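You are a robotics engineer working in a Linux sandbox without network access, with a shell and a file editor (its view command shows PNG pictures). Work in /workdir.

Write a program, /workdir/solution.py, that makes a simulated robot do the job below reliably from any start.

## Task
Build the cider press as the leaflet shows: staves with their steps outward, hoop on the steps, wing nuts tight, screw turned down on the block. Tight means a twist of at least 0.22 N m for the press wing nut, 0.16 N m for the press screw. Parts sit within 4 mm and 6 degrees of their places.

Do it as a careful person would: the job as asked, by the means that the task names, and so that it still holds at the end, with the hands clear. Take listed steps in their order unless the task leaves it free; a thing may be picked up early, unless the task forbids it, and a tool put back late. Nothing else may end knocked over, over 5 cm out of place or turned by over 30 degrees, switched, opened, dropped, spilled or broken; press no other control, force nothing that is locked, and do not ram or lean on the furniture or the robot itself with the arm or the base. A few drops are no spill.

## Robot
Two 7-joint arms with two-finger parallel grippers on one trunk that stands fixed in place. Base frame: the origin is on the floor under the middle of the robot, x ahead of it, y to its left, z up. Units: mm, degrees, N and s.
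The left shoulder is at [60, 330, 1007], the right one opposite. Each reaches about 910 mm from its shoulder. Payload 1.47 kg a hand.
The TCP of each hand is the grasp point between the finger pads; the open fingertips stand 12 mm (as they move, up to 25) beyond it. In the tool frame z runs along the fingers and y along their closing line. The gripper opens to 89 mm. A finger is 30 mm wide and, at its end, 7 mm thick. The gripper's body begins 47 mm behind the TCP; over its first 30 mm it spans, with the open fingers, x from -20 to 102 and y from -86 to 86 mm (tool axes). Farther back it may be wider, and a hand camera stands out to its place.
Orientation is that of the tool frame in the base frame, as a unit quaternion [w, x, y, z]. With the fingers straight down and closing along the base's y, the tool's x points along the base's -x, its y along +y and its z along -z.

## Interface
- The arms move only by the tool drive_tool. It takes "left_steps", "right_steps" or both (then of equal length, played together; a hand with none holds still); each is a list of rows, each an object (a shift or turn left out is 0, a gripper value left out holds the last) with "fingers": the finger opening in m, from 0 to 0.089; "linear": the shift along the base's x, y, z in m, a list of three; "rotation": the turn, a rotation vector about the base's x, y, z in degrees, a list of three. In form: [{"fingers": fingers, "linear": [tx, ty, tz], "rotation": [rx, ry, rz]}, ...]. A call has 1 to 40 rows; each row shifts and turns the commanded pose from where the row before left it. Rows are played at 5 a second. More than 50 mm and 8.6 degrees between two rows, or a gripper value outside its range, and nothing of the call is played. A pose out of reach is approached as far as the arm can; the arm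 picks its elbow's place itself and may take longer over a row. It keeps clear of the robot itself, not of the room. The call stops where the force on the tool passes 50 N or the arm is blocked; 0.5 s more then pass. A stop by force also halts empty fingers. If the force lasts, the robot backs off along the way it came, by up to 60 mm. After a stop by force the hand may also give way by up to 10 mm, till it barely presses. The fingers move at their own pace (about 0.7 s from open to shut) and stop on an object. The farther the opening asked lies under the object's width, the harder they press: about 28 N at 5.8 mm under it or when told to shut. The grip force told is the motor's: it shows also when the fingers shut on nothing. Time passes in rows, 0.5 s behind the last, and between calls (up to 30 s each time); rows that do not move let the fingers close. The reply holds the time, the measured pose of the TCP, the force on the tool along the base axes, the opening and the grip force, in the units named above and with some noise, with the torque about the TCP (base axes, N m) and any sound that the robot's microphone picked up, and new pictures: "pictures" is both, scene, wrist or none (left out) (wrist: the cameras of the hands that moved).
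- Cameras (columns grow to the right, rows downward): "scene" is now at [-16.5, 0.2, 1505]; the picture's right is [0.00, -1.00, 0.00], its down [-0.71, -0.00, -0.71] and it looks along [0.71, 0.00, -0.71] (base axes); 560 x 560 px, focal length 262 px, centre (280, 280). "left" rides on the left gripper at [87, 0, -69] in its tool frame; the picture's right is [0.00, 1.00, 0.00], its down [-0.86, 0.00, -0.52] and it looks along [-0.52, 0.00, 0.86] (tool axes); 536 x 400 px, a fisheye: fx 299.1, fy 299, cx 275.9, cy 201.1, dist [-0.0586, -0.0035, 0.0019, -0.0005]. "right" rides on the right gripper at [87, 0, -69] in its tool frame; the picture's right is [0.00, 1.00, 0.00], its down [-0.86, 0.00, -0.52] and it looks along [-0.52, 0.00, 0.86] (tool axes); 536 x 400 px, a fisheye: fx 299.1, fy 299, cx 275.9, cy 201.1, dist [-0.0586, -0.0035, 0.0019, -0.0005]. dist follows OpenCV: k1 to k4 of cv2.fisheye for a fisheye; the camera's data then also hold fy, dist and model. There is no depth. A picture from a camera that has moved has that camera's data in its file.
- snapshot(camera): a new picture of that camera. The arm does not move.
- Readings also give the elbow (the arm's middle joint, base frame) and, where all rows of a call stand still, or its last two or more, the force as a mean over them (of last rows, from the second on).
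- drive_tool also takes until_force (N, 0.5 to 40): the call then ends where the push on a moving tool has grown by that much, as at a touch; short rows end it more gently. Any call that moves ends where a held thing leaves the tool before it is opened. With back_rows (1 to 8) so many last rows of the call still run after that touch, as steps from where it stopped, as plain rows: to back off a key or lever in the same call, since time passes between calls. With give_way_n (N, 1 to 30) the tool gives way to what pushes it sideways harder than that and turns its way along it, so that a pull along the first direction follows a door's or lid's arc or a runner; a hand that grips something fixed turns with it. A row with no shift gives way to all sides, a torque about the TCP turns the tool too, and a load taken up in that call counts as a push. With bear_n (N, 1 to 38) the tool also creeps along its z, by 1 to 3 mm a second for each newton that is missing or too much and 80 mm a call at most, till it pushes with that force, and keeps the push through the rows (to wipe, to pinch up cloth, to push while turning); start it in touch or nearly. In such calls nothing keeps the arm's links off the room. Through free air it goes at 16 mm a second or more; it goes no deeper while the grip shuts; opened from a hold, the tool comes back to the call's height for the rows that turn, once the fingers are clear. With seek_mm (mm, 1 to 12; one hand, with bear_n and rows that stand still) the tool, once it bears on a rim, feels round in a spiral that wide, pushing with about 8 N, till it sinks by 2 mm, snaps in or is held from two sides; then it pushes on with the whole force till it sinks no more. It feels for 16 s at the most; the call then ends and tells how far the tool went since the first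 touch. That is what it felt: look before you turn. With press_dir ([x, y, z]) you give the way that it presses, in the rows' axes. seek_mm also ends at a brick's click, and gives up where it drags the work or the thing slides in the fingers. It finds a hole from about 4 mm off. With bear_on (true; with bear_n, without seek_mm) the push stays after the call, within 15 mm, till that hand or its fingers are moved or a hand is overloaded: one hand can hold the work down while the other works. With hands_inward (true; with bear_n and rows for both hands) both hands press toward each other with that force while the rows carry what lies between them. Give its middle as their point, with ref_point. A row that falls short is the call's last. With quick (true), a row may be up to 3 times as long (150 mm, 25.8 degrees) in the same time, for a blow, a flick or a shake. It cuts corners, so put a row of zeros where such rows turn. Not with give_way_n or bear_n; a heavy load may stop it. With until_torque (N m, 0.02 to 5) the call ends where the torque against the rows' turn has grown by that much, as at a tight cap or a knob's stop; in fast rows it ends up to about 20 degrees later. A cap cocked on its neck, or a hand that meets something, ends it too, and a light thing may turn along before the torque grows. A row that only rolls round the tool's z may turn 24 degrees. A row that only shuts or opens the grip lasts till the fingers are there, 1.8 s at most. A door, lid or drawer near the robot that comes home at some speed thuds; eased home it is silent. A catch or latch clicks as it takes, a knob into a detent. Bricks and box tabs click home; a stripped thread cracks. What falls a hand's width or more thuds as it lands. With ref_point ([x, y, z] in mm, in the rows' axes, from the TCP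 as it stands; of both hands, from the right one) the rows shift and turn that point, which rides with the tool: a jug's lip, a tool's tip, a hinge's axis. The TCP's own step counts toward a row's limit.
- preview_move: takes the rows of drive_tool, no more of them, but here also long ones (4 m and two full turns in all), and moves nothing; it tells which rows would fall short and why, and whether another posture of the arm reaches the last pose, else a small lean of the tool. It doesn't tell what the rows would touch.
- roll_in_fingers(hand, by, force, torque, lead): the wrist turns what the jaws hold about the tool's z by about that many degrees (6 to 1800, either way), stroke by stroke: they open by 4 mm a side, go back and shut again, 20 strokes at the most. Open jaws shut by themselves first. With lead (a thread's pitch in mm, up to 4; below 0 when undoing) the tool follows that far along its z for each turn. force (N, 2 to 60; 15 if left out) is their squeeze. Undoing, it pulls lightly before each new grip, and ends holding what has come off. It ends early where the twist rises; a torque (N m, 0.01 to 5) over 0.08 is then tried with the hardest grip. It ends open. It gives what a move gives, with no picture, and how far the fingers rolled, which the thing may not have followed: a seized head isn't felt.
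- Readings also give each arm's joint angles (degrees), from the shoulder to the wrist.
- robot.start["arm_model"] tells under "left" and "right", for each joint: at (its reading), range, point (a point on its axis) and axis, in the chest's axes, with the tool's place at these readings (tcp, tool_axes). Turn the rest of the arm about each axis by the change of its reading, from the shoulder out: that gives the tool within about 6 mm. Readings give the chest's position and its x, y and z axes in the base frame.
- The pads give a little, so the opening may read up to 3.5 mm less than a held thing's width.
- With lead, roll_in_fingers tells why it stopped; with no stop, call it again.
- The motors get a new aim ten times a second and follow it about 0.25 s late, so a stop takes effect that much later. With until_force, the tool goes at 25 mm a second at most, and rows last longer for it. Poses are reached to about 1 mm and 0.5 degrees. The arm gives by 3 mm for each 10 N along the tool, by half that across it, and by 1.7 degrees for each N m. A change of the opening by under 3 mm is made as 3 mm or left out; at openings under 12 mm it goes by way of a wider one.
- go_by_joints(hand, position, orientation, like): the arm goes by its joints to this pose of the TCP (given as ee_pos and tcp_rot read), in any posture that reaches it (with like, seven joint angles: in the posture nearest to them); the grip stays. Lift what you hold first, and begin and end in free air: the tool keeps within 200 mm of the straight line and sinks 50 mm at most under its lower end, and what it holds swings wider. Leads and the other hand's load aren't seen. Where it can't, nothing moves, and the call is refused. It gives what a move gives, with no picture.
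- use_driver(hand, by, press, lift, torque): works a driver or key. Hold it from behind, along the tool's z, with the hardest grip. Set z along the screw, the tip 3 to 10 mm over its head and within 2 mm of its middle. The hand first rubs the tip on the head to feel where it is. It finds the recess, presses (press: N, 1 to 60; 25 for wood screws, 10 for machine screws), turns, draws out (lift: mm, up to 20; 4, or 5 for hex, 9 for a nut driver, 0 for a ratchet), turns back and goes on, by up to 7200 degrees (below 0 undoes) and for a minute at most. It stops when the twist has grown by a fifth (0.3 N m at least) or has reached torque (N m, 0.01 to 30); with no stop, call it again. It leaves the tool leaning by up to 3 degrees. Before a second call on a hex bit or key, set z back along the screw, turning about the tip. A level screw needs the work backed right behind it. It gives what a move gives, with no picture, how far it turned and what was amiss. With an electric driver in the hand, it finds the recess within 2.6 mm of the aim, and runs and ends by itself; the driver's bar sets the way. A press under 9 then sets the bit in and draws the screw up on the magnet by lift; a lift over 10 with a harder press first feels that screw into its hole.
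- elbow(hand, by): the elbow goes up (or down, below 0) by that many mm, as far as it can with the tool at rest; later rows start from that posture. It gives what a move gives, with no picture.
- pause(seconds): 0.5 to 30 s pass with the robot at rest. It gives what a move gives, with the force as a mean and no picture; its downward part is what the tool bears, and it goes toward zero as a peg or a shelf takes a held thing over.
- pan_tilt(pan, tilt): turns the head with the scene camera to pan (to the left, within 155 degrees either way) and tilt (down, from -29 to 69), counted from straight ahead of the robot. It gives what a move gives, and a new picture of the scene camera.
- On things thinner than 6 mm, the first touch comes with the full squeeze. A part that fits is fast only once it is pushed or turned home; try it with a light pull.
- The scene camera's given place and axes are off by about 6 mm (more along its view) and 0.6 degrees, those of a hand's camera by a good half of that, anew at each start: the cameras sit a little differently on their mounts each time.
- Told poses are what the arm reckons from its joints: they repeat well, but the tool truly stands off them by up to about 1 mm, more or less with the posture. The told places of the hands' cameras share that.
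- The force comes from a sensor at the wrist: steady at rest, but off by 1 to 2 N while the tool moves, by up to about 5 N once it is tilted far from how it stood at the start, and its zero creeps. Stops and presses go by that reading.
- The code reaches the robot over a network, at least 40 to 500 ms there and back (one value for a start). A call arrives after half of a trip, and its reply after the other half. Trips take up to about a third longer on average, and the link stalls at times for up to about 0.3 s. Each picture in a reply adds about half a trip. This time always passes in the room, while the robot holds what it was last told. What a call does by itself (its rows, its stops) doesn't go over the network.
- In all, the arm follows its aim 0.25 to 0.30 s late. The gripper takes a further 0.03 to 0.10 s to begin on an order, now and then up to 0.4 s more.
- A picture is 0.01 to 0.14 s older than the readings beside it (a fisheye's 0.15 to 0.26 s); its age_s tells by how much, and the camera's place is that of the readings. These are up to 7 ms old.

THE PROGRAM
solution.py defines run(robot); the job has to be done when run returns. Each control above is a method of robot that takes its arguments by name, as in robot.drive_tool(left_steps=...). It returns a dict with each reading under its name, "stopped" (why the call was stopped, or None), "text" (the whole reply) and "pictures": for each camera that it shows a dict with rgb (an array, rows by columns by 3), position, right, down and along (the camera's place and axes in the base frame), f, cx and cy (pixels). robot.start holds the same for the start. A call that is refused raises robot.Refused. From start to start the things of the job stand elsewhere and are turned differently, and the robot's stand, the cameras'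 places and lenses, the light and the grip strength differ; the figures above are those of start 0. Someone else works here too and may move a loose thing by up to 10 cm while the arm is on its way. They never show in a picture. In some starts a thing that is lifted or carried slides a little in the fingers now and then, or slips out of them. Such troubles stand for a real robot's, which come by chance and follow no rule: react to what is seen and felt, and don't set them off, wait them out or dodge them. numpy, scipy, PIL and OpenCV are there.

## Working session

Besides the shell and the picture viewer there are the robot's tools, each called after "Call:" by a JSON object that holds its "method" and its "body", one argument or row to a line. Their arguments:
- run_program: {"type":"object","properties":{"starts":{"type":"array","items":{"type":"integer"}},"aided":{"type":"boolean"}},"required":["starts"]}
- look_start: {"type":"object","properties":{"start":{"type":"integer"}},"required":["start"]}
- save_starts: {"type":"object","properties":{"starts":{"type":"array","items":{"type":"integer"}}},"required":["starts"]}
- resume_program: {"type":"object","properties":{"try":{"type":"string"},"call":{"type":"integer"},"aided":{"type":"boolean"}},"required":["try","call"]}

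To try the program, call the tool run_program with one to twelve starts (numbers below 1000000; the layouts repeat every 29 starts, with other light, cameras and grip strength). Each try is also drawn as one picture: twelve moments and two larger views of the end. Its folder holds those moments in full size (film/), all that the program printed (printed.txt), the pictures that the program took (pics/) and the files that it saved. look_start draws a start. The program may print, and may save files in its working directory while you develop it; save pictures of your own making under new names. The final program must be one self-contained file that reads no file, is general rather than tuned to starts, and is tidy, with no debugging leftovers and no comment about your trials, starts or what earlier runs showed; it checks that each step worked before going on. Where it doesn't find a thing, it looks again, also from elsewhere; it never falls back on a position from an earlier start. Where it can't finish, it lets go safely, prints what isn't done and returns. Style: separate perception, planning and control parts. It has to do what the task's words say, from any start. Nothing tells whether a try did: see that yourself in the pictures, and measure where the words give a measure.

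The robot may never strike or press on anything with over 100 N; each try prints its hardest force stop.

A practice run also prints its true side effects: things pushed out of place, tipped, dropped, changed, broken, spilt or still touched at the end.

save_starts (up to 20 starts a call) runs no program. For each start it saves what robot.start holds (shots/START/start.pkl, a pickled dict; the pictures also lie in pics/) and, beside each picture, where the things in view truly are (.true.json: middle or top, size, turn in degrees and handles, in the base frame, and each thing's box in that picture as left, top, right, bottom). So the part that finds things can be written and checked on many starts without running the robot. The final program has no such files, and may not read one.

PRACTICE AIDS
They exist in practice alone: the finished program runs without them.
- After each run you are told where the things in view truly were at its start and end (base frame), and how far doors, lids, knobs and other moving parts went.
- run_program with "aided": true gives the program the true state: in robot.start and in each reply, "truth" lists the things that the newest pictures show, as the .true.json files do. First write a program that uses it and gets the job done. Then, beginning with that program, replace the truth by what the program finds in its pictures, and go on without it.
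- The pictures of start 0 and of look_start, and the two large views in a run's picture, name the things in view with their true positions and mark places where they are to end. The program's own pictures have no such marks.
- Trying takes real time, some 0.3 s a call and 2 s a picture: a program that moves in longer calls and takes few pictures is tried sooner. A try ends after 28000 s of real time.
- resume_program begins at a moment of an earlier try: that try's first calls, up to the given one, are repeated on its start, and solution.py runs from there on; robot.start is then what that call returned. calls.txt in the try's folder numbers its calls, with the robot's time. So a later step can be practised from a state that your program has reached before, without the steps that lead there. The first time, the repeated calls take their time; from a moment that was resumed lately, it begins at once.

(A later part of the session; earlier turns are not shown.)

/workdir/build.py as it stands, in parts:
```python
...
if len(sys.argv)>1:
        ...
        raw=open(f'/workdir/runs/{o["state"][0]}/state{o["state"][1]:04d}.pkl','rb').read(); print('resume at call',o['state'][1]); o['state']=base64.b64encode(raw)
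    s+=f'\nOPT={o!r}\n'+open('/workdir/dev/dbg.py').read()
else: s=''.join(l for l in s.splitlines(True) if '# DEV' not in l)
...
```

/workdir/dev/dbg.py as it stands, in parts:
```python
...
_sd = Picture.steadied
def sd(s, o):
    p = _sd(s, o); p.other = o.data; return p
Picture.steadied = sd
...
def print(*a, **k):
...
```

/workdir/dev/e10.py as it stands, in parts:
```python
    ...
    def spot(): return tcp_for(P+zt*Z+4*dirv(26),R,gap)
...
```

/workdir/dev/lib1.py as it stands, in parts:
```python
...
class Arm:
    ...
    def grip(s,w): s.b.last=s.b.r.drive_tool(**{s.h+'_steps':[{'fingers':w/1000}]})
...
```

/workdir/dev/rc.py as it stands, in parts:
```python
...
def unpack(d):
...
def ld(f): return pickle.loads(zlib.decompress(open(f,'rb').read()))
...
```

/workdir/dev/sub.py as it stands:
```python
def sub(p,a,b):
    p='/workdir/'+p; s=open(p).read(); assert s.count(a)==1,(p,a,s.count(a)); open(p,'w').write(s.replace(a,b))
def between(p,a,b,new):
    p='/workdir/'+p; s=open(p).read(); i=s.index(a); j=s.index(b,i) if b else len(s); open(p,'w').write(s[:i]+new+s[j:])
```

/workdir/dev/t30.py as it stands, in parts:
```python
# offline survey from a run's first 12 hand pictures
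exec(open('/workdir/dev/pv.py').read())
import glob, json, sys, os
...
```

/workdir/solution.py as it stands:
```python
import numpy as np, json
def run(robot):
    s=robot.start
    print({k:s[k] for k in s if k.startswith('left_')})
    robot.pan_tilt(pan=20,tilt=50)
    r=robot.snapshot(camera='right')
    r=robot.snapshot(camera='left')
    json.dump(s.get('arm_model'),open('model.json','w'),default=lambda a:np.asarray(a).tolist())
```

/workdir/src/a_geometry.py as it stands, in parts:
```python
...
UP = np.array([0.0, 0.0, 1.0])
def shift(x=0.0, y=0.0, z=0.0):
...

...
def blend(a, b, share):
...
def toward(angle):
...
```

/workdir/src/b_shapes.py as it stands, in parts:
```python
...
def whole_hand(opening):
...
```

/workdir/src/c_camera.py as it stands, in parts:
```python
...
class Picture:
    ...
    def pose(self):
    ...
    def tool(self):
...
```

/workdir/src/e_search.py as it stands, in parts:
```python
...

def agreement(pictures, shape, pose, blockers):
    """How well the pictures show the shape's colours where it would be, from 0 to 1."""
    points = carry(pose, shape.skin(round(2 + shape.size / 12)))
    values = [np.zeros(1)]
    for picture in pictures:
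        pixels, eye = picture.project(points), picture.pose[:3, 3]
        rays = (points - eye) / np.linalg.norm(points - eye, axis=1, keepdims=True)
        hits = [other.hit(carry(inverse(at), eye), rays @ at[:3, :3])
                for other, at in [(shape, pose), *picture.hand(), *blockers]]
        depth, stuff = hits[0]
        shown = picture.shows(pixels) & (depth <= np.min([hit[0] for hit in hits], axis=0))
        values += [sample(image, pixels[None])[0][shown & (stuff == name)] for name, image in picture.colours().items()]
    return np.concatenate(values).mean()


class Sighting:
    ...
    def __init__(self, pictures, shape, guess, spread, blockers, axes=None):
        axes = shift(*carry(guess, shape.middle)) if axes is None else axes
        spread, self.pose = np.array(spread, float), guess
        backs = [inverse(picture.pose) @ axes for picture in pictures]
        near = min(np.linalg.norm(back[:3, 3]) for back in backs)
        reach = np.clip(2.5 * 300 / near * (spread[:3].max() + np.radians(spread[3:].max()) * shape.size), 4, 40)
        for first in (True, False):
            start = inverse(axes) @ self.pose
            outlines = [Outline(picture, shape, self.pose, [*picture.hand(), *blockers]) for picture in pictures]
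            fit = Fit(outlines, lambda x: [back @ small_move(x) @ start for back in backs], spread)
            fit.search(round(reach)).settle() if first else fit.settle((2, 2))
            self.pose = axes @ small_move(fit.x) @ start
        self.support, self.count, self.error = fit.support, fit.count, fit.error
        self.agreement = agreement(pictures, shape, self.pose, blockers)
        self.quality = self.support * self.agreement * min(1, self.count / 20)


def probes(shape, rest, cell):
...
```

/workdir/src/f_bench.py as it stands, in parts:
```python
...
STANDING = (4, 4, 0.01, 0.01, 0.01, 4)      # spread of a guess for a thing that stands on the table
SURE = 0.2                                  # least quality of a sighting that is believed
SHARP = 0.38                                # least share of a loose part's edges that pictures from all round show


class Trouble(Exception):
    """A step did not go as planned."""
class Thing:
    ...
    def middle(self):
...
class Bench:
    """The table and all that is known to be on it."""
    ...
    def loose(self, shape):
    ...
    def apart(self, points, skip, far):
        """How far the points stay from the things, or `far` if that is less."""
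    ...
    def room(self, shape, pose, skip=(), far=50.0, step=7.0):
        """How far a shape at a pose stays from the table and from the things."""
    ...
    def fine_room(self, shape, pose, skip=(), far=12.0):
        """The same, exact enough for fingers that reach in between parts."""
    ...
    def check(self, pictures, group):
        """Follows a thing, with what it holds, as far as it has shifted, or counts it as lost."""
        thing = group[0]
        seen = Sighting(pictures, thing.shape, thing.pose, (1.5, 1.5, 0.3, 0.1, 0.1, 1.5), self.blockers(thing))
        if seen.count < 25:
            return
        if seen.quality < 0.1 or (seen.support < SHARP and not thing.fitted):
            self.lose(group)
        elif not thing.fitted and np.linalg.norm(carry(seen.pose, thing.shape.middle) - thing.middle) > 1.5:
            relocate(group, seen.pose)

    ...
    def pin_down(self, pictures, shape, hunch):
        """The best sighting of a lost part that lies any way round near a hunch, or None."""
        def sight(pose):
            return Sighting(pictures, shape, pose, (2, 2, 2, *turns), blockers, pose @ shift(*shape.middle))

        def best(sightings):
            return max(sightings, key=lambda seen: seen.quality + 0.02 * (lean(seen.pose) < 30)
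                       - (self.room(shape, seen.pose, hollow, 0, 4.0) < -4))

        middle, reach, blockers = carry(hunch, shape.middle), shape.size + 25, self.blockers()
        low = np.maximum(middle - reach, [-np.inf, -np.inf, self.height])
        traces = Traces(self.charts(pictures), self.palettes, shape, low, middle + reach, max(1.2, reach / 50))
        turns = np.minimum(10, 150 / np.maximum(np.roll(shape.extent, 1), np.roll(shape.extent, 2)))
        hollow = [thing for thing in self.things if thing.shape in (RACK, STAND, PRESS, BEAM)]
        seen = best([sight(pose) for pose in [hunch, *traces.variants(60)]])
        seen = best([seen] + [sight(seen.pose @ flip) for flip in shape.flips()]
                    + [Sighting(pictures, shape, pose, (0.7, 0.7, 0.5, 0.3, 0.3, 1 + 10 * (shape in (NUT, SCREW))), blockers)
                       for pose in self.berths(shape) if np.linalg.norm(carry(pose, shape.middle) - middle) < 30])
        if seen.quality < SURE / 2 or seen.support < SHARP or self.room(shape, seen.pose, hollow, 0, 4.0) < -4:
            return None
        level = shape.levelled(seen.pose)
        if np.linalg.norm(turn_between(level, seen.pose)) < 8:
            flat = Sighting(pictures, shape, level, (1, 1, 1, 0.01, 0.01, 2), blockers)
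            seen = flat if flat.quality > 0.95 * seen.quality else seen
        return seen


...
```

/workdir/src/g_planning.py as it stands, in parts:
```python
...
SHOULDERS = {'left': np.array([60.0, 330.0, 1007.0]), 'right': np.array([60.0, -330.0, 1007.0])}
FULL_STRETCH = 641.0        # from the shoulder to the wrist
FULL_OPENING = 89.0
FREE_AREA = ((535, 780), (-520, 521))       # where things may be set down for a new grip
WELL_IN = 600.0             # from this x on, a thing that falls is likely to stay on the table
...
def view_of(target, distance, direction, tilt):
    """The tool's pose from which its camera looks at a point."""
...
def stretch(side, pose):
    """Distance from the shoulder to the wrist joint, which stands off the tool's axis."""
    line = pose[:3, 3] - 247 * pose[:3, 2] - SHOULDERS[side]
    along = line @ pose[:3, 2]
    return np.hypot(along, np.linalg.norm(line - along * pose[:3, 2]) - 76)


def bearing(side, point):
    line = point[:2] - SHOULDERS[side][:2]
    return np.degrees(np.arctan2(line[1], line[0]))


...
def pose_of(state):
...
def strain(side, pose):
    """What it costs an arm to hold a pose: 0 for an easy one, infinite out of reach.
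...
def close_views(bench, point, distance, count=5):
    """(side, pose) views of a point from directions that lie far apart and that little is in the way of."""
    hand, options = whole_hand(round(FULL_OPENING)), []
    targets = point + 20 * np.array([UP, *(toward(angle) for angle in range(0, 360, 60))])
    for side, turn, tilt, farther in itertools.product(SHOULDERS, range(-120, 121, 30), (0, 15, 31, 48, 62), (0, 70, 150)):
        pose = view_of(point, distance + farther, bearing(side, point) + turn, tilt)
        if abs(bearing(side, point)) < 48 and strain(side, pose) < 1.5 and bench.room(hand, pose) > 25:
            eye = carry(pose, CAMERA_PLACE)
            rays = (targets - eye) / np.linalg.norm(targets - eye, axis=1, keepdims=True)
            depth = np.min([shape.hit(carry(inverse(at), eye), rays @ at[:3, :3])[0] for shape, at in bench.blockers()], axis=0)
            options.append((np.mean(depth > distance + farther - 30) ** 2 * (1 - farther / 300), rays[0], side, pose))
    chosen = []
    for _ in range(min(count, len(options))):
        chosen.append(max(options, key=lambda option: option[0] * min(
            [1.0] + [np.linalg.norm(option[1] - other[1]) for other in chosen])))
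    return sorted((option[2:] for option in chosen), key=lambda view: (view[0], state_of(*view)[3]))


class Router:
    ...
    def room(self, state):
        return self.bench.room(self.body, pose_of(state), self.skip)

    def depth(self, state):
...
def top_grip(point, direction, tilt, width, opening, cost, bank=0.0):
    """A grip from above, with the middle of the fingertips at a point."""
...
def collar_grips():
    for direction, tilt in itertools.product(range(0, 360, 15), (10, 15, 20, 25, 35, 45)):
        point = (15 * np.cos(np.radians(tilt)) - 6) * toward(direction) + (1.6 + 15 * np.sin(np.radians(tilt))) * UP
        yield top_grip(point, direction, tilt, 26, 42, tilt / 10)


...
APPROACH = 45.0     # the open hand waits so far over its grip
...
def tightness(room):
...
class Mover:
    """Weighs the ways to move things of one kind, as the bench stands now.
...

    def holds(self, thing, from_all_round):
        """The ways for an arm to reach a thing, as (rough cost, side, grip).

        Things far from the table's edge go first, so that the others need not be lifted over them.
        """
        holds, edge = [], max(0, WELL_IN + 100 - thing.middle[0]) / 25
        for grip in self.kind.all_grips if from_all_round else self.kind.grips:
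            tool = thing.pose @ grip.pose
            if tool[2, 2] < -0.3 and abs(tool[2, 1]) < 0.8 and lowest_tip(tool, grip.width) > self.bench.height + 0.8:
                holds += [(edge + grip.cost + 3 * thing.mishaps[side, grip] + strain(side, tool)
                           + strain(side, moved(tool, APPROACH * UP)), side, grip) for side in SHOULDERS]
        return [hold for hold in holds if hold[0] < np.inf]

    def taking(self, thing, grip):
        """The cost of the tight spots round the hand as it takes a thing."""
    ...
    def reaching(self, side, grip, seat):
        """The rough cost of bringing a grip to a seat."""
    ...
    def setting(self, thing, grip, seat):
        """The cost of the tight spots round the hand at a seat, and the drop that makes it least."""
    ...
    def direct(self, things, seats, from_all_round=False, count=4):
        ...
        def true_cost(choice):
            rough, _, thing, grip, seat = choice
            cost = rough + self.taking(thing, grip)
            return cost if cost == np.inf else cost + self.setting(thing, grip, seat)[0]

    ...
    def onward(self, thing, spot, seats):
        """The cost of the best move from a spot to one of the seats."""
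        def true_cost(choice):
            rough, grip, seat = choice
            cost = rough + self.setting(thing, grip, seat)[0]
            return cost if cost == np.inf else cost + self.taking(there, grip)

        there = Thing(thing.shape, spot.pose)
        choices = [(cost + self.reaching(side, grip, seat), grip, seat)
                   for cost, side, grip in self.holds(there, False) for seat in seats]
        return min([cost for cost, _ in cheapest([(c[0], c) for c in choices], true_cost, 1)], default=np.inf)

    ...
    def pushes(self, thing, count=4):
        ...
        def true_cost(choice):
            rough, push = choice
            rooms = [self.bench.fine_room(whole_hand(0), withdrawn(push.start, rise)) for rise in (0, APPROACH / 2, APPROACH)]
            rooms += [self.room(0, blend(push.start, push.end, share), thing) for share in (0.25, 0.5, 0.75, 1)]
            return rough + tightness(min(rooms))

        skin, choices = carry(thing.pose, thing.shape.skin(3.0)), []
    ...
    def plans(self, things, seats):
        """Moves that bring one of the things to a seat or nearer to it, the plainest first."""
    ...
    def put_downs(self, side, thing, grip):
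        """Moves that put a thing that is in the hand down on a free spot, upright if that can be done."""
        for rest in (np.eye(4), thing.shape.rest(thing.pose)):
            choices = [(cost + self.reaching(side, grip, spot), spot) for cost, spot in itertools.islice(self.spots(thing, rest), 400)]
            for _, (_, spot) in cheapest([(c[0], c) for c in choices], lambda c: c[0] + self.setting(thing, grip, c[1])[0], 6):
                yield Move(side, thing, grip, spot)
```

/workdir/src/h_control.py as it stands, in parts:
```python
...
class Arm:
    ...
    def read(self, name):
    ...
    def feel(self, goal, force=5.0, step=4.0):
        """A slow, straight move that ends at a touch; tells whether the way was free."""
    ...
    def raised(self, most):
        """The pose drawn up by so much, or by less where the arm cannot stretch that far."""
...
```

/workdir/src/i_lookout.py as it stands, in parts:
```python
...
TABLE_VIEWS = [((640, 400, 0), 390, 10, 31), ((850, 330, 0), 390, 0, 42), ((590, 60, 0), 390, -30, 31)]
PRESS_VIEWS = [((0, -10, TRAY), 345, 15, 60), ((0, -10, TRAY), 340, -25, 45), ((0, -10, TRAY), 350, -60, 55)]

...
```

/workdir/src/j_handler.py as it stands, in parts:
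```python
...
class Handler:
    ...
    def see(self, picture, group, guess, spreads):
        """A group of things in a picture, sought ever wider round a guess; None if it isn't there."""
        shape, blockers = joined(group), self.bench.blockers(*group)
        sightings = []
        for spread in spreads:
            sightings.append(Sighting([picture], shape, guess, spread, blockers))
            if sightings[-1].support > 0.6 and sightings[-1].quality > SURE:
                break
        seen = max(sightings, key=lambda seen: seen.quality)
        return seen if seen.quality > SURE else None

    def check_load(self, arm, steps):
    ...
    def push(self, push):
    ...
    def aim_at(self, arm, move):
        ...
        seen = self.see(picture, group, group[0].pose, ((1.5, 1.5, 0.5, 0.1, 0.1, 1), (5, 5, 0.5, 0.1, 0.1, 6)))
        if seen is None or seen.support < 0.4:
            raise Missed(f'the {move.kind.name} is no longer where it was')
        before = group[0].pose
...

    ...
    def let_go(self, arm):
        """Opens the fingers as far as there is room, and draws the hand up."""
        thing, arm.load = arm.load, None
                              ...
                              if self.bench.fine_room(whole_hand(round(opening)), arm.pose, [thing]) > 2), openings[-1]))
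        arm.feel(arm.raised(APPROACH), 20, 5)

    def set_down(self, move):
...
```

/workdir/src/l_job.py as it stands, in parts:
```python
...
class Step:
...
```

View /workdir/v/a.png

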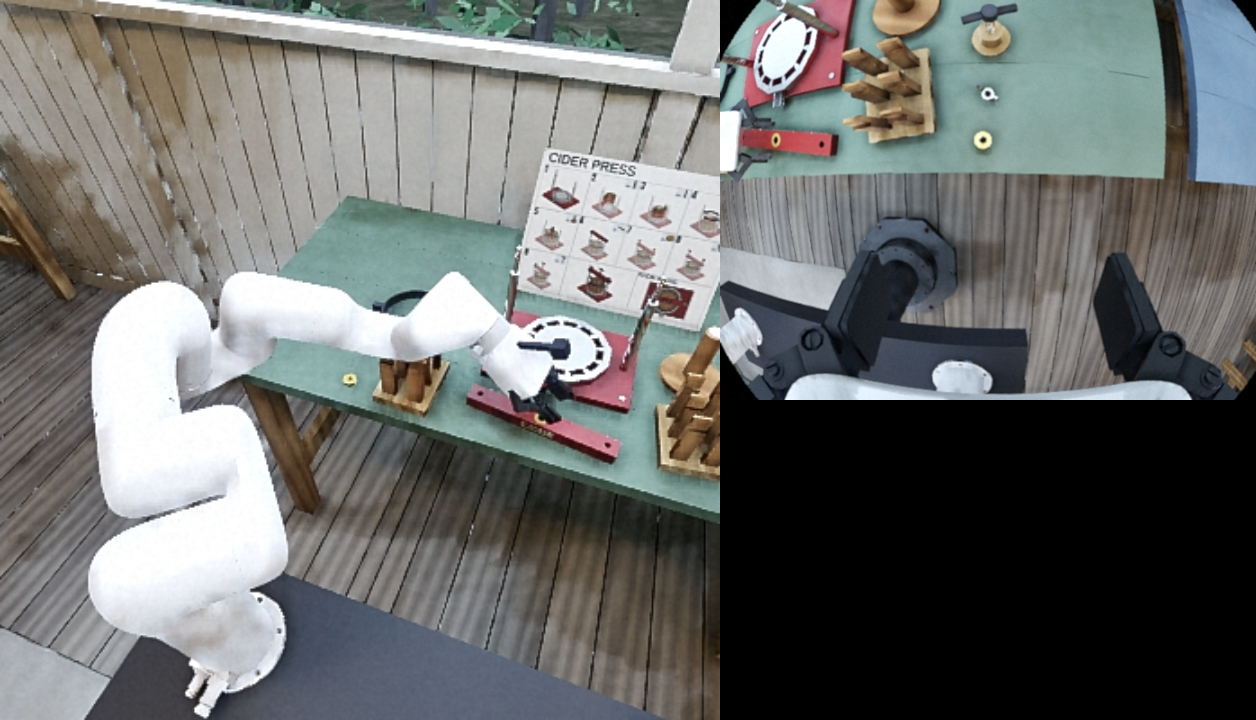

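```bash
cd /workdir && grep -n "class Shape" -A22 src/a_geometry.py && cat > /tmp/p.py <<'E'
exec(open('dev/sub.py').read())
G='src/g_planning.py'
sub(G, "        point = (15 * np.cos(np.radians(tilt)) - 6) * toward(direction) + (1.6 + 15 * np.sin(np.radians(tilt))) * UP\n        yield top_grip(point, direction, tilt, 26, 42, tilt / 10)",
 "        ahead = 15 * np.cos(np.radians(tilt)) - 7 * np.cos(np.radians(2 * tilt))\n        point = ahead * toward(direction) + (1.6 + 15 * np.sin(np.radians(tilt))) * UP\n        yield top_grip(point, direction, tilt, 26, 42, (tilt / 15) ** 2)")
sub(G, "        Things far from the table's edge go first, so that the others need not be lifted over them.", "        Of things in a rack those far from the table's edge go first, so that the others need not be lifted over them.")
sub(G, "max(0, WELL_IN + 100 - thing.middle[0]) / 25\n", "max(0, WELL_IN + 100 - thing.middle[0]) / 25 if thing.holder else 0\n")
sub(G, '''def bearing(side, point):''', '''def arm_room(bench, side, tool, skip):
    """How far the wrist and the end of the forearm stay from the table and the things."""
    line = SHOULDERS[side] - tool[:3, 3] + WRIST[0] * tool[:3, 2]
    axis = np.cross(tool[:3, 2], line)
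    axis /= np.linalg.norm(axis)
    wrist = SHOULDERS[side] - line + WRIST[1] * np.cross(axis, tool[:3, 2])
    points = np.array([wrist + k * axis for k in (-70, -35, 0, 35, 70)] + [wrist + k * line / np.linalg.norm(line) for k in (50, 100, 150)])
    return bench.apart(points, skip, min(100, points[:, 2].min() - bench.height)) - 48


def bearing(side, point):''')
sub(G, "    line = pose[:3, 3] - 247 * pose[:3, 2] - SHOULDERS[side]\n", "    line = pose[:3, 3] - WRIST[0] * pose[:3, 2] - SHOULDERS[side]\n")
sub(G, "pose[:3, 2]) - 76)", "pose[:3, 2]) - WRIST[1])")
sub(G, "FULL_OPENING = 89.0\n", "WRIST = (247.0, 76.0)       # so far the wrist joint lies behind the TCP, and off the tool's axis\nFULL_OPENING = 89.0\n")
sub(G, "        return self.bench.room(self.body, pose_of(state), self.skip)\n", "        pose = pose_of(state)\n        return min(self.bench.room(self.body, pose, self.skip), arm_room(self.bench, self.side, pose, self.skip))\n")
sub(G, "strain(side, pose) < 1.5 and bench.room(hand, pose) > 25:", "strain(side, pose) < 1.5 and min(bench.room(hand, pose), arm_room(bench, side, pose, ())) > 25:")
sub(G, '''    def holds(self, thing, from_all_round):''', '''    def elbow_room(self, side, thing, *tools):
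        """The cost of bringing the arm near things."""
        return max(tightness(arm_room(self.bench, side, tool, [thing]) / 4) for tool in tools)

    def holds(self, thing, from_all_round):''')
sub(G, '''            rough, _, thing, grip, seat = choice
            cost = rough + self.taking(thing, grip)
''', '''            rough, side, thing, grip, seat = choice
            cost = rough + self.elbow_room(side, thing, thing.pose @ grip.pose, seat.pose @ grip.pose)
            cost = cost if cost == np.inf else cost + self.taking(thing, grip)
''')
sub(G, '''            rough, grip, seat = choice
            cost = rough + self.setting(thing, grip, seat)[0]
''', '''            rough, side, grip, seat = choice
            cost = rough + self.elbow_room(side, thing, spot.pose @ grip.pose, seat.pose @ grip.pose)
            cost = cost if cost == np.inf else cost + self.setting(thing, grip, seat)[0]
''')
sub(G, "        choices = [(cost + self.reaching(side, grip, seat), grip, seat)\n", "        choices = [(cost + self.reaching(side, grip, seat), side, grip, seat)\n")
sub(G, "            return rough + tightness(min(rooms))\n", "            return rough + tightness(min(rooms)) + self.elbow_room(push.side, thing, push.start, push.end)\n")
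sub(G, "lambda c: c[0] + self.setting(thing, grip, c[1])[0], 6):", "lambda c: c[0] + self.setting(thing, grip, c[1])[0]\n                                         + self.elbow_room(side, thing, c[1].pose @ grip.pose), 6):")
H='src/j_handler.py'
sub(H, '''        arm.feel(arm.raised(APPROACH), 20, 5)
''', '''        hand = whole_hand(round(arm.opening))
        arm.feel(max((arm.raised(APPROACH), arm.pose @ shift(z=-APPROACH)), key=lambda goal: min(
            0, *(self.bench.fine_room(hand, blend(arm.pose, goal, share)) + 2 for share in (0.25, 0.5, 0.75, 1)))), 20, 5)
''')
sub(H, '"""Opens the fingers as far as there is room, and draws the hand up."""', '"""Opens the fingers as far as there is room, and draws the hand up, or back if something is over them."""')
sub(H, "        return seen if seen.quality > SURE else None\n", "        return seen if seen.quality > SURE or seen.sharp else None\n")
sub(H, "        if seen is None or seen.support < 0.4:\n", "        if seen is None or not seen.sharp:\n")
sub('src/e_search.py', "        self.quality = self.support * self.agreement * min(1, self.count / 20)\n", "        self.quality = self.support * self.agreement * min(1, self.count / 20)\n        self.sharp = self.quality > SURE / 2 and self.support > SHARP.get(shape, SHARP[None])\n")
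sub('src/e_search.py', "def agreement(pictures", "SURE = 0.2                                  # least quality of a sighting that is believed\nSHARP = {None: 0.38, NUT: 0.35, SCREW: 0.3}  # least share of its edges that a thing shows; bright steel mirrors the table\n\n\ndef agreement(pictures")
sub('src/f_bench.py', "SURE = 0.2                                  # least quality of a sighting that is believed\nSHARP = 0.38                                # least share of a loose part's edges that pictures from all round show\n", "")
sub('src/f_bench.py', "        if seen.quality < 0.1 or (seen.support < SHARP and not thing.fitted):\n", "        if seen.quality < SURE / 2 or not (seen.sharp or thing.fitted):\n")
sub('src/f_bench.py', "        if seen.quality < SURE / 2 or seen.support < SHARP or self.room", "        if not seen.sharp or self.room")
E
python3 /tmp/p.py && cat dev/t22.py | head -20
```

```text
196:class Shape:
197-    """A rigid body made of boxes and tubes.
198-
199-    Of a plain one a camera sees only the outline. A turn about z by the period leaves it as it was.
200-    """
201-
202-    def __init__(self, *pieces, plain=False, period=360):
203-        self.pieces, self.plain, self.period = pieces, plain, period
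204-        self.into = [inverse(piece.pose) for piece in pieces]
205-        corners = np.array([carry(piece.pose, piece.half * list(itertools.product((-1, 1), repeat=3))) for piece in pieces])
206-        self.lows, self.highs = corners.min(1), corners.max(1)
207-        self.middle, self.extent = (self.highs.max(0) + self.lows.min(0)) / 2, (self.highs.max(0) - self.lows.min(0)) / 2
208-        self.size = np.linalg.norm(corners - self.middle, axis=-1).max()
209-        self.skins = {}
210-
211-    def skin(self, step=6.0):
212-        """Points all over the surface, about one step apart, and up to twice that on large pieces."""
213-        if step not in self.skins:
214-            points = np.vstack([carry(piece.pose, piece.skin(step * np.clip(np.median(piece.half) / 15, 1, 2)))
215-                                for piece in self.pieces])
216-            self.skins[step] = points[self.distance(points) > -1]
217-        return self.skins[step]
218-
# plans from a saved state
exec(open('/workdir/dev/rc.py').read())
b=unpack(ld(sys.argv[1])['bench']); sh=globals()[sys.argv[2]]; k=int(sys.argv[3])
seats=[Seat(b.press.pose@LEAFLET_STEPS[k][1]@spin(z=t),KINDS[sh].entry) for t in KINDS[sh].turns]
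th=b.loose(sh); print([(t.middle.round(),round(lean(t.pose)),round(heading(t.pose))) for t in th]); t=time.time()
for m in itertools.islice(Mover(b,KINDS[sh]).plans(th,seats),4):
    if isinstance(m,Push): print('push',m.side,state_of(m.side,m.start).round(),state_of(m.side,m.end).round(),round(time.time()-t))
    else: print('move',m.side,state_of(m.side,m.thing.pose@m.grip.pose).round(),state_of(m.side,m.seat.pose@m.grip.pose).round(),m.grip.width,m.seat.entry,round(time.time()-t))
```

```bash
cd /workdir && cat > /tmp/p.py <<'E'
exec(open('dev/sub.py').read())
sub('src/j_handler.py', "seen.quality > SURE or seen.sharp else None", "seen.quality > SURE or (seen.sharp and shape in SHINY) else None")
sub('src/e_search.py', "SURE = 0.2                                  # least quality of a sighting that is believed\nSHARP = {None: 0.38, NUT: 0.35, SCREW: 0.3}  # least share of its edges that a thing shows; bright steel mirrors the table\n",
"SURE = 0.2                          # least quality of a sighting that is believed\nSHARP = 0.38                        # least share of its edges that a thing shows\nSHINY = {NUT: 0.35, SCREW: 0.3}     # the same for bright steel, which mirrors the table\n")
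sub('src/e_search.py', "SHARP.get(shape, SHARP[None])", "SHINY.get(shape, SHARP)")
E
python3 /tmp/p.py && cat > dev/t32.py <<'E'
# whole-job plans offline from survey states: which moves would be chosen, with costs
exec(open('/workdir/dev/rc.py').read())
for run in sys.argv[1:]:
    f=sorted(glob.glob(f'/workdir/runs/{run}/state*.pkl'))[0]; b=unpack(ld(f)['bench']); out=[]; t0=time.time()
    for k,(sh,pl) in enumerate(LEAFLET_STEPS):
        st=Step(sh,b.press.pose@pl)
        for n in range(3):
            m=next(Mover(b,KINDS[sh]).plans(b.loose(sh),st.seats),None)
            if m is None or isinstance(m,Push): out.append('%d:NONE'%k); break
            a,z=m.thing.pose@m.grip.pose,m.seat.pose@m.grip.pose
            r=min(arm_room(b,m.side,p,[m.thing]) for p in (a,z))
            out.append('%d:%s%.0f%s%s'%(k,m.side[0],np.degrees(np.arcsin(a[2,0])),'' if m.seat in st.seats else '*','(%.0f)'%r if r<40 else ''))
            m.thing.pose,m.thing.holder=m.seat.pose,m.seat.holder
            if m.seat in st.seats: m.thing.fitted=True; break
    print(run,*out,'%.0fs'%(time.time()-t0),flush=True)
E
(python3 dev/t32.py 022_start{0,1,2,3,4} 023_start6 > /tmp/o1 2>&1 & python3 dev/t32.py 022_start5 024_start{7,8,9,10} > /tmp/o2 2>&1; wait); cat /tmp/o1 /tmp/o2
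```

```text
022_start0 0:l-35 1:r35 2:l15 3:r35 4:r35 5:r35 6:l35 7:r17 8:l35 9:l35 10:l35 11:r20 12:l25 13:r35 14:l54 15:l20 16:r20 17:l20 18:r20 19:r8 76s
022_start1 0:l-40 1:r35 2:l15 3:r35 4:r35 5:r35 6:l35 7:r17 8:l35 9:r30 10:l35 11:l17 12:l25 13:r30 14:l54 15:l20 16:r20 17:l20 18:r20 19:r33 80s
022_start2 0:l-40 1:r35 2:l15 3:r35 4:r35 5:r35 6:l40 7:r17 8:l35 9:r35 10:l35 11:l17 12:l25 13:r30 14:r56 15:l20 16:r20 17:l20 18:r20 19:r21 71s
022_start3 0:l-35 1:r17* 1:r40 2:l15 3:r35 4:l35 5:r35 6:l35 7:r17 8:l35 9:l35 10:l40 11:r20 12:l25 13:r30 14:l52 15:l20 16:r20 17:l20 18:r20 19:r38 152s
022_start4 0:l-35 1:r35 2:l15 3:r35 4:r35 5:r35 6:l35 7:r17 8:l35 9:l35 10:l35 11:r20 12:l25 13:r30 14:l52 15:l20 16:r20 17:l20 18:r20 19:r38 70s
023_start6 0:r40 1:r40 2:l15 3:r35 4:l35 5:r35 6:l35 7:r17 8:l35 9:l35 10:l35 11:r20 12:l25 13:r30 14:r56 15:l20 16:r20 17:l20 18:r20 19:r33 75s
022_start5 0:r40 1:r40 2:l15 3:r35 4:r35 5:r35 6:l40 7:r17 8:l35 9:l35 10:l35 11:l17 12:l25 13:r30 14:l54 15:l20 16:r20 17:l20 18:r0* 18:r20 19:r38 76s
024_start7 0:r40 1:r35 2:l15 3:l35 4:r35 5:r35 6:l35 7:r17 8:l35 9:l35 10:l35 11:r20 12:l25 13:r30 14:l54 15:l20 16:r20 17:l20 18:r20 19:r38 67s
024_start8 0:l40 1:r35 2:l15 3:r35 4:r35 5:r35 6:l40 7:r17 8:l35 9:l35 10:l35 11:l17 12:l45 13:r30 14:r56 15:l20 16:r20 17:l20 18:r20 19:r33 61s
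024_start9 0:l-40 1:l-40 2:l15 3:r35 4:r35 5:r35 6:l30 7:r17 8:l35 9:r35 10:l35 11:r20 12:l25 13:r30 14:l54 15:l20 16:r20 17:l20 18:r20 19:r33 74s
024_start10 0:l-40 1:r35 2:l15 3:r35 4:r35 5:r35 6:l40 7:r17 8:l35 9:l35 10:l35 11:r20 12:l25 13:r30 14:l54 15:l20 16:r20 17:l20 18:r20 19:r38 72s
```

```bash
cd /workdir
./build.py dbg "lean=1,skip=6,last=5,drop={0:0,1:1,2:2,3:3,4:1}"
```

```text
(no output)
```

Call:
{"method": "run_program", "body": {
  "starts": [11,12,13,14,15,16],
  "aided": true
}}

```text
start 11: the program ran to its end; ended at 65 s after 36 calls; force stops 0; side effects: none; picture: runs/026_start11/film.png
truly, at the start (base frame, mm): oak stave middle [579.0, 274.0, 806.0], turned -94.0 degrees; oak stave middle [625.0, 271.0, 806.0], turned -94.0 degrees; oak stave middle [671.0, 268.0, 806.0], turned -94.0 degrees; oak stave middle [575.0, 222.0, 806.0], turned -94.0 degrees; oak stave middle [621.0, 219.0, 806.0], turned -94.0 degrees; oak stave middle [667.0, 216.0, 806.0], turned -94.0 degrees; oak stave middle [565.0, -190.0, 806.0], turned -96.0 degrees; oak stave middle [611.0, -195.0, 806.0], turned -96.0 degrees; oak stave middle [657.0, -200.0, 806.0], turned -96.0 degrees; oak stave middle [560.0, -242.0, 806.0], turned -96.0 degrees; oak stave middle [606.0, -247.0, 806.0], turned -96.0 degrees; oak stave middle [651.0, -252.0, 806.0], turned -96.0 degrees; basket hoop middle [790.0, 305.0, 751.0], turned -90.0 degrees; pressing block middle [818.0, -250.0, 805.0], turned -77.0 degrees; crossbeam middle [558.0, 21.0, 753.0], turned -79.0 degrees; brass collar middle [626.0, 436.0, 744.0], turned -105.0 degrees
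truly, at the end (base frame, mm): oak stave middle [579.0, 274.0, 806.0], turned -94.0 degrees; oak stave middle [625.0, 271.0, 806.0], turned -94.0 degrees; oak stave middle [671.0, 268.0, 806.0], turned -94.0 degrees; oak stave middle [575.0, 222.0, 806.0], turned -94.0 degrees; oak stave middle [621.0, 219.0, 806.0], turned -94.0 degrees; oak stave middle [667.0, 216.0, 806.0], turned -94.0 degrees; oak stave middle [565.0, -190.0, 806.0], turned -96.0 degrees; oak stave middle [611.0, -195.0, 806.0], turned -96.0 degrees; oak stave middle [657.0, -200.0, 806.0], turned -96.0 degrees; oak stave middle [560.0, -242.0, 806.0], turned -96.0 degrees; oak stave middle [606.0, -247.0, 806.0], turned -96.0 degrees; oak stave middle [651.0, -252.0, 806.0], turned -96.0 degrees; basket hoop middle [790.0, 305.0, 751.0], turned -90.0 degrees; pressing block middle [818.0, -250.0, 805.0], turned -77.0 degrees; crossbeam middle [558.0, 21.0, 753.0], turned -79.0 degrees; brass collar middle [626.0, 436.0, 744.0], turned -105.0 degrees
not done: everything
step None TypeError('sd() takes 2 positional arguments but 5 were given')
[]

start 12: the program ran to its end; ended at 69 s after 36 calls; force stops 0; side effects: none; picture: runs/026_start12/film.png
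truly, at the start (base frame, mm): oak stave middle [567.0, 270.0, 806.0], turned -92.0 degrees; oak stave middle [613.0, 268.0, 806.0], turned -92.0 degrees; oak stave middle [658.0, 266.0, 806.0], turned -92.0 degrees; oak stave middle [564.0, 218.0, 806.0], turned -92.0 degrees; oak stave middle [610.0, 216.0, 806.0], turned -92.0 degrees; oak stave middle [656.0, 214.0, 806.0], turned -92.0 degrees; oak stave middle [570.0, -201.0, 806.0], turned -88.0 degrees; oak stave middle [616.0, -199.0, 806.0], turned -88.0 degrees; oak stave middle [662.0, -197.0, 806.0], turned -88.0 degrees; oak stave middle [572.0, -253.0, 806.0], turned -88.0 degrees; oak stave middle [618.0, -251.0, 806.0], turned -88.0 degrees; oak stave middle [664.0, -249.0, 806.0], turned -88.0 degrees; basket hoop middle [832.0, 290.0, 751.0], turned -84.0 degrees; pressing block middle [810.0, -230.0, 805.0], turned -106.0 degrees; crossbeam middle [566.0, 15.0, 753.0], turned -78.0 degrees; brass collar middle [558.0, 399.0, 744.0], turned -78.0 degrees
truly, at the end (base frame, mm): oak stave middle [567.0, 270.0, 806.0], turned -92.0 degrees; oak stave middle [613.0, 268.0, 806.0], turned -92.0 degrees; oak stave middle [658.0, 266.0, 806.0], turned -92.0 degrees; oak stave middle [564.0, 218.0, 806.0], turned -92.0 degrees; oak stave middle [610.0, 216.0, 806.0], turned -92.0 degrees; oak stave middle [656.0, 214.0, 806.0], turned -92.0 degrees; oak stave middle [570.0, -201.0, 806.0], turned -88.0 degrees; oak stave middle [616.0, -199.0, 806.0], turned -88.0 degrees; oak stave middle [662.0, -197.0, 806.0], turned -88.0 degrees; oak stave middle [572.0, -253.0, 806.0], turned -88.0 degrees; oak stave middle [618.0, -251.0, 806.0], turned -88.0 degrees; oak stave middle [664.0, -249.0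, 806.0], turned -88.0 degrees; basket hoop middle [832.0, 290.0, 751.0], turned -84.0 degrees; pressing block middle [810.0, -230.0, 805.0], turned -106.0 degrees; crossbeam middle [566.0, 15.0, 753.0], turned -78.0 degrees; brass collar middle [558.0, 399.0, 744.0], turned -78.0 degrees
not done: everything
step None TypeError('sd() takes 2 positional arguments but 5 were given')
[]

start 13: the program ran to its end; ended at 64 s after 36 calls; force stops 0; side effects: none; picture: runs/026_start13/film.png
truly, at the start (base frame, mm): oak stave middle [557.0, 277.0, 806.0], turned -94.0 degrees; oak stave middle [602.0, 274.0, 806.0], turned -94.0 degrees; oak stave middle [648.0, 271.0, 806.0], turned -94.0 degrees; oak stave middle [553.0, 225.0, 806.0], turned -94.0 degrees; oak stave middle [599.0, 222.0, 806.0], turned -94.0 degrees; oak stave middle [645.0, 219.0, 806.0], turned -94.0 degrees; oak stave middle [584.0, -224.0, 806.0], turned -82.0 degrees; oak stave middle [630.0, -218.0, 806.0], turned -82.0 degrees; oak stave middle [675.0, -212.0, 806.0], turned -82.0 degrees; oak stave middle [591.0, -276.0, 806.0], turned -82.0 degrees; oak stave middle [637.0, -269.0, 806.0], turned -82.0 degrees; oak stave middle [682.0, -263.0, 806.0], turned -82.0 degrees; basket hoop middle [779.0, 347.0, 751.0], turned -85.0 degrees; pressing block middle [809.0, -259.0, 805.0], turned -95.0 degrees; crossbeam middle [607.0, -1.0, 753.0], turned -90.0 degrees; brass collar middle [534.0, 384.0, 744.0], turned -116.0 degrees
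truly, at the end (base frame, mm): oak stave middle [557.0, 277.0, 806.0], turned -94.0 degrees; oak stave middle [602.0, 274.0, 806.0], turned -94.0 degrees; oak stave middle [648.0, 271.0, 806.0], turned -94.0 degrees; oak stave middle [553.0, 225.0, 806.0], turned -94.0 degrees; oak stave middle [599.0, 222.0, 806.0], turned -94.0 degrees; oak stave middle [645.0, 219.0, 806.0], turned -94.0 degrees; oak stave middle [584.0, -224.0, 806.0], turned -82.0 degrees; oak stave middle [630.0, -218.0, 806.0], turned -82.0 degrees; oak stave middle [675.0, -212.0, 806.0], turned -82.0 degrees; oak stave middle [591.0, -276.0, 806.0], turned -82.0 degrees; oak stave middle [637.0, -269.0, 806.0], turned -82.0 degrees; oak stave middle [682.0, -263.0, 806.0], turned -82.0 degrees; basket hoop middle [779.0, 347.0, 751.0], turned -85.0 degrees; pressing block middle [809.0, -259.0, 805.0], turned -95.0 degrees; crossbeam middle [607.0, -1.0, 753.0], turned -90.0 degrees; brass collar middle [534.0, 384.0, 744.0], turned -116.0 degrees
not done: everything
step None TypeError('sd() takes 2 positional arguments but 5 were given')
[]

start 14: the program ran to its end; ended at 73 s after 36 calls; force stops 0; side effects: none; picture: runs/026_start14/film.png
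truly, at the start (base frame, mm): oak stave middle [549.0, 278.0, 806.0], turned -91.0 degrees; oak stave middle [595.0, 277.0, 806.0], turned -91.0 degrees; oak stave middle [641.0, 276.0, 806.0], turned -91.0 degrees; oak stave middle [548.0, 226.0, 806.0], turned -91.0 degrees; oak stave middle [594.0, 225.0, 806.0], turned -91.0 degrees; oak stave middle [640.0, 224.0, 806.0], turned -91.0 degrees; oak stave middle [584.0, -190.0, 806.0], turned -109.0 degrees; oak stave middle [627.0, -205.0, 806.0], turned -109.0 degrees; oak stave middle [671.0, -220.0, 806.0], turned -109.0 degrees; oak stave middle [567.0, -239.0, 806.0], turned -109.0 degrees; oak stave middle [611.0, -254.0, 806.0], turned -109.0 degrees; oak stave middle [654.0, -269.0, 806.0], turned -109.0 degrees; basket hoop middle [818.0, 295.0, 751.0], turned -116.0 degrees; pressing block middle [784.0, -257.0, 805.0], turned -85.0 degrees; crossbeam middle [567.0, 8.0, 753.0], turned -92.0 degrees; brass collar middle [535.0, 365.0, 744.0], turned -96.0 degrees
truly, at the end (base frame, mm): oak stave middle [549.0, 278.0, 806.0], turned -91.0 degrees; oak stave middle [595.0, 277.0, 806.0], turned -91.0 degrees; oak stave middle [641.0, 276.0, 806.0], turned -91.0 degrees; oak stave middle [548.0, 226.0, 806.0], turned -91.0 degrees; oak stave middle [594.0, 225.0, 806.0], turned -91.0 degrees; oak stave middle [640.0, 224.0, 806.0], turned -91.0 degrees; oak stave middle [584.0, -190.0, 806.0], turned -109.0 degrees; oak stave middle [627.0, -205.0, 806.0], turned -109.0 degrees; oak stave middle [671.0, -220.0, 806.0], turned -109.0 degrees; oak stave middle [567.0, -239.0, 806.0], turned -109.0 degrees; oak stave middle [611.0, -254.0, 806.0], turned -109.0 degrees; oak stave middle [654.0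, -269.0, 806.0], turned -109.0 degrees; basket hoop middle [818.0, 295.0, 751.0], turned -116.0 degrees; pressing block middle [784.0, -257.0, 805.0], turned -85.0 degrees; crossbeam middle [567.0, 8.0, 753.0], turned -92.0 degrees; brass collar middle [535.0, 365.0, 744.0], turned -96.0 degrees
not done: everything
step None TypeError('sd() takes 2 positional arguments but 5 were given')
[]

start 15: the program ran to its end; ended at 69 s after 36 calls; force stops 0; side effects: none; picture: runs/026_start15/film.png
truly, at the start (base frame, mm): oak stave middle [580.0, 298.0, 806.0], turned -100.0 degrees; oak stave middle [625.0, 290.0, 806.0], turned -100.0 degrees; oak stave middle [671.0, 282.0, 806.0], turned -100.0 degrees; oak stave middle [571.0, 247.0, 806.0], turned -100.0 degrees; oak stave middle [617.0, 239.0, 806.0], turned -100.0 degrees; oak stave middle [662.0, 231.0, 806.0], turned -100.0 degrees; oak stave middle [597.0, -229.0, 806.0], turned -86.0 degrees; oak stave middle [643.0, -226.0, 806.0], turned -86.0 degrees; oak stave middle [689.0, -223.0, 806.0], turned -86.0 degrees; oak stave middle [600.0, -280.0, 806.0], turned -86.0 degrees; oak stave middle [646.0, -277.0, 806.0], turned -86.0 degrees; oak stave middle [692.0, -274.0, 806.0], turned -86.0 degrees; basket hoop middle [849.0, 318.0, 751.0], turned -78.0 degrees; pressing block middle [796.0, -221.0, 805.0], turned -90.0 degrees; crossbeam middle [548.0, -7.0, 753.0], turned -89.0 degrees; brass collar middle [547.0, 364.0, 744.0], turned -96.0 degrees
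truly, at the end (base frame, mm): oak stave middle [580.0, 298.0, 806.0], turned -100.0 degrees; oak stave middle [625.0, 290.0, 806.0], turned -100.0 degrees; oak stave middle [671.0, 282.0, 806.0], turned -100.0 degrees; oak stave middle [571.0, 247.0, 806.0], turned -100.0 degrees; oak stave middle [617.0, 239.0, 806.0], turned -100.0 degrees; oak stave middle [662.0, 231.0, 806.0], turned -100.0 degrees; oak stave middle [597.0, -229.0, 806.0], turned -86.0 degrees; oak stave middle [643.0, -226.0, 806.0], turned -86.0 degrees; oak stave middle [689.0, -223.0, 806.0], turned -86.0 degrees; oak stave middle [600.0, -280.0, 806.0], turned -86.0 degrees; oak stave middle [646.0, -277.0, 806.0], turned -86.0 degrees; oak stave middle [692.0, -274.0, 806.0], turned -86.0 degrees; basket hoop middle [849.0, 318.0, 751.0], turned -78.0 degrees; pressing block middle [796.0, -221.0, 805.0], turned -90.0 degrees; crossbeam middle [548.0, -7.0, 753.0], turned -89.0 degrees; brass collar middle [547.0, 364.0, 744.0], turned -96.0 degrees
not done: everything
step None TypeError('sd() takes 2 positional arguments but 5 were given')
[]

start 16: the program ran to its end; ended at 62 s after 36 calls; force stops 0; side effects: none; picture: runs/026_start16/film.png
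truly, at the start (base frame, mm): oak stave middle [574.0, 283.0, 806.0], turned -90.0 degrees; oak stave middle [620.0, 283.0, 806.0], turned -90.0 degrees; oak stave middle [666.0, 284.0, 806.0], turned -90.0 degrees; oak stave middle [574.0, 231.0, 806.0], turned -90.0 degrees; oak stave middle [620.0, 231.0, 806.0], turned -90.0 degrees; oak stave middle [666.0, 232.0, 806.0], turned -90.0 degrees; oak stave middle [579.0, -212.0, 806.0], turned -90.0 degrees; oak stave middle [625.0, -212.0, 806.0], turned -90.0 degrees; oak stave middle [671.0, -212.0, 806.0], turned -90.0 degrees; oak stave middle [579.0, -264.0, 806.0], turned -90.0 degrees; oak stave middle [625.0, -264.0, 806.0], turned -90.0 degrees; oak stave middle [671.0, -264.0, 806.0], turned -90.0 degrees; basket hoop middle [832.0, 293.0, 751.0], turned -114.0 degrees; pressing block middle [789.0, -245.0, 805.0], turned -93.0 degrees; crossbeam middle [567.0, -10.0, 753.0], turned -89.0 degrees; brass collar middle [593.0, 427.0, 744.0], turned -82.0 degrees
truly, at the end (base frame, mm): oak stave middle [574.0, 283.0, 806.0], turned -90.0 degrees; oak stave middle [620.0, 283.0, 806.0], turned -90.0 degrees; oak stave middle [666.0, 284.0, 806.0], turned -90.0 degrees; oak stave middle [574.0, 231.0, 806.0], turned -90.0 degrees; oak stave middle [620.0, 231.0, 806.0], turned -90.0 degrees; oak stave middle [666.0, 232.0, 806.0], turned -90.0 degrees; oak stave middle [579.0, -212.0, 806.0], turned -90.0 degrees; oak stave middle [625.0, -212.0, 806.0], turned -90.0 degrees; oak stave middle [671.0, -212.0, 806.0], turned -90.0 degrees; oak stave middle [579.0, -264.0, 806.0], turned -90.0 degrees; oak stave middle [625.0, -264.0, 806.0], turned -90.0 degrees; oak stave middle [671.0, -264.0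, 806.0], turned -90.0 degrees; basket hoop middle [832.0, 293.0, 751.0], turned -114.0 degrees; pressing block middle [789.0, -245.0, 805.0], turned -93.0 degrees; crossbeam middle [567.0, -10.0, 753.0], turned -89.0 degrees; brass collar middle [593.0, 427.0, 744.0], turned -82.0 degrees
not done: everything
step None TypeError('sd() takes 2 positional arguments but 5 were given')
[]
```

```bash
cd /workdir && python3 - <<'E'
exec(open('dev/sub.py').read())
sub('dev/dbg.py', "def sd(s, o):\n    p = _sd(s, o);", "def sd(s, o, *more):\n    p = _sd(s, o, *more);")
exec(open('/workdir/dev/pv.py').read())
b=Bench(shift(744.5,10,740.5),[]); b.height+=140
for views in (PRESS_VIEWS,[((0, -10, TRAY), 365, 15, 58), ((0, -10, TRAY), 350, -25, 45), ((0, -10, TRAY), 360, -60, 55)]):
  for side,sg in (('left',1),('right',-1)):
    ps=[view_of(b.press.pose[:3,3]+np.multiply(p,(1,sg,1)),d,sg*a,t) for p,d,a,t in views]
    print(side,[(round(b.room(whole_hand(89),p)),round(arm_room(b,side,p,())),round(stretch(side,p))) for p in ps])
E
```

```text
left [(50, 52, 473), (50, 52, 452), (12, 52, 460)]
right [(50, 52, 489), (50, 52, 461), (12, 52, 463)]
left [(50, 52, 479), (50, 52, 452), (18, 52, 460)]
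right [(50, 52, 494), (50, 52, 461), (18, 52, 462)]
```

```bash
cd /workdir && python3 - <<'E'
exec(open('dev/sub.py').read())
exec(open('/workdir/dev/pv.py').read())
b=Bench(shift(744.5,10,740.5),[]); b.height+=140
for v in (((0, -10, TRAY), 375, -55, 52),((0, -10, TRAY), 370, -60, 48),((0, -10, TRAY), 380, -60, 55),((0, -10, TRAY), 365, -62, 45)):
    p,d,a,t=v; p=view_of(b.press.pose[:3,3]+p,d,a,t); print(v,round(b.room(whole_hand(89),p)))
sub('src/i_lookout.py','((0, -10, TRAY), 350, -60, 55)','((0, -10, TRAY), 380, -60, 55)')
E
./build.py dbg "lean=1,skip=6,last=1,drop={0:1}"
```

```text
((0, -10, 40.0), 375, -55, 52) 34
((0, -10, 40.0), 370, -60, 48) 24
((0, -10, 40.0), 380, -60, 55) 33
((0, -10, 40.0), 365, -62, 45) 26
```

Call:
{"method": "run_program", "body": {
  "starts": [17],
  "aided": true
}}

```text
start 17: the program ran to its end; ended at 412 s after 174 calls; force stops 0; side effects: cider stave on the floor; picture: runs/027_start17/film.png
truly, at the start (base frame, mm): oak stave middle [541.0, 274.0, 806.0], turned -88.0 degrees; oak stave middle [587.0, 276.0, 806.0], turned -88.0 degrees; oak stave middle [633.0, 278.0, 806.0], turned -88.0 degrees; oak stave middle [543.0, 222.0, 806.0], turned -88.0 degrees; oak stave middle [589.0, 224.0, 806.0], turned -88.0 degrees; oak stave middle [635.0, 226.0, 806.0], turned -88.0 degrees; oak stave middle [590.0, -208.0, 806.0], turned -82.0 degrees; oak stave middle [635.0, -202.0, 806.0], turned -82.0 degrees; oak stave middle [681.0, -196.0, 806.0], turned -82.0 degrees; oak stave middle [597.0, -260.0, 806.0], turned -82.0 degrees; oak stave middle [642.0, -254.0, 806.0], turned -82.0 degrees; oak stave middle [688.0, -248.0, 806.0], turned -82.0 degrees; basket hoop middle [765.0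, 339.0, 751.0], turned -96.0 degrees; pressing block middle [801.0, -221.0, 805.0], turned -92.0 degrees; crossbeam middle [580.0, 32.0, 753.0], turned -89.0 degrees; brass collar middle [542.0, 342.0, 744.0], turned -92.0 degrees
truly, at the end (base frame, mm): oak stave middle [232.0, 302.0, 7.0], turned 147.0 degrees; oak stave middle [587.0, 276.0, 806.0], turned -88.0 degrees; oak stave middle [633.0, 278.0, 806.0], turned -88.0 degrees; oak stave middle [815.0, 10.0, 820.0], turned 90.0 degrees; oak stave middle [589.0, 224.0, 806.0], turned -88.0 degrees; oak stave middle [635.0, 226.0, 806.0], turned -88.0 degrees; oak stave middle [590.0, -208.0, 806.0], turned -82.0 degrees; oak stave middle [635.0, -202.0, 806.0], turned -82.0 degrees; oak stave middle [681.0, -196.0, 806.0], turned -82.0 degrees; oak stave middle [597.0, -260.0, 806.0], turned -82.0 degrees; oak stave middle [642.0, -254.0, 806.0], turned -82.0 degrees; oak stave middle [688.0, -248.0, 806.0], turned -82.0 degrees; basket hoop middle [765.0, 339.0, 751.0], turned -96.0 degrees; pressing block middle [801.0, -221.0, 805.0], turned -92.0 degrees; crossbeam middle [580.0, 32.0, 753.0], turned -89.0 degrees; brass collar middle [542.0, 342.0, 744.0], turned -92.0 degrees
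not done: stave, stave, stave, stave, stave, stave, stave, stave, stave, stave, stave, hoop, block, crossbeam, collar, collar, wing nut, wing nut, screw
stopped
['0:injected drop']
```

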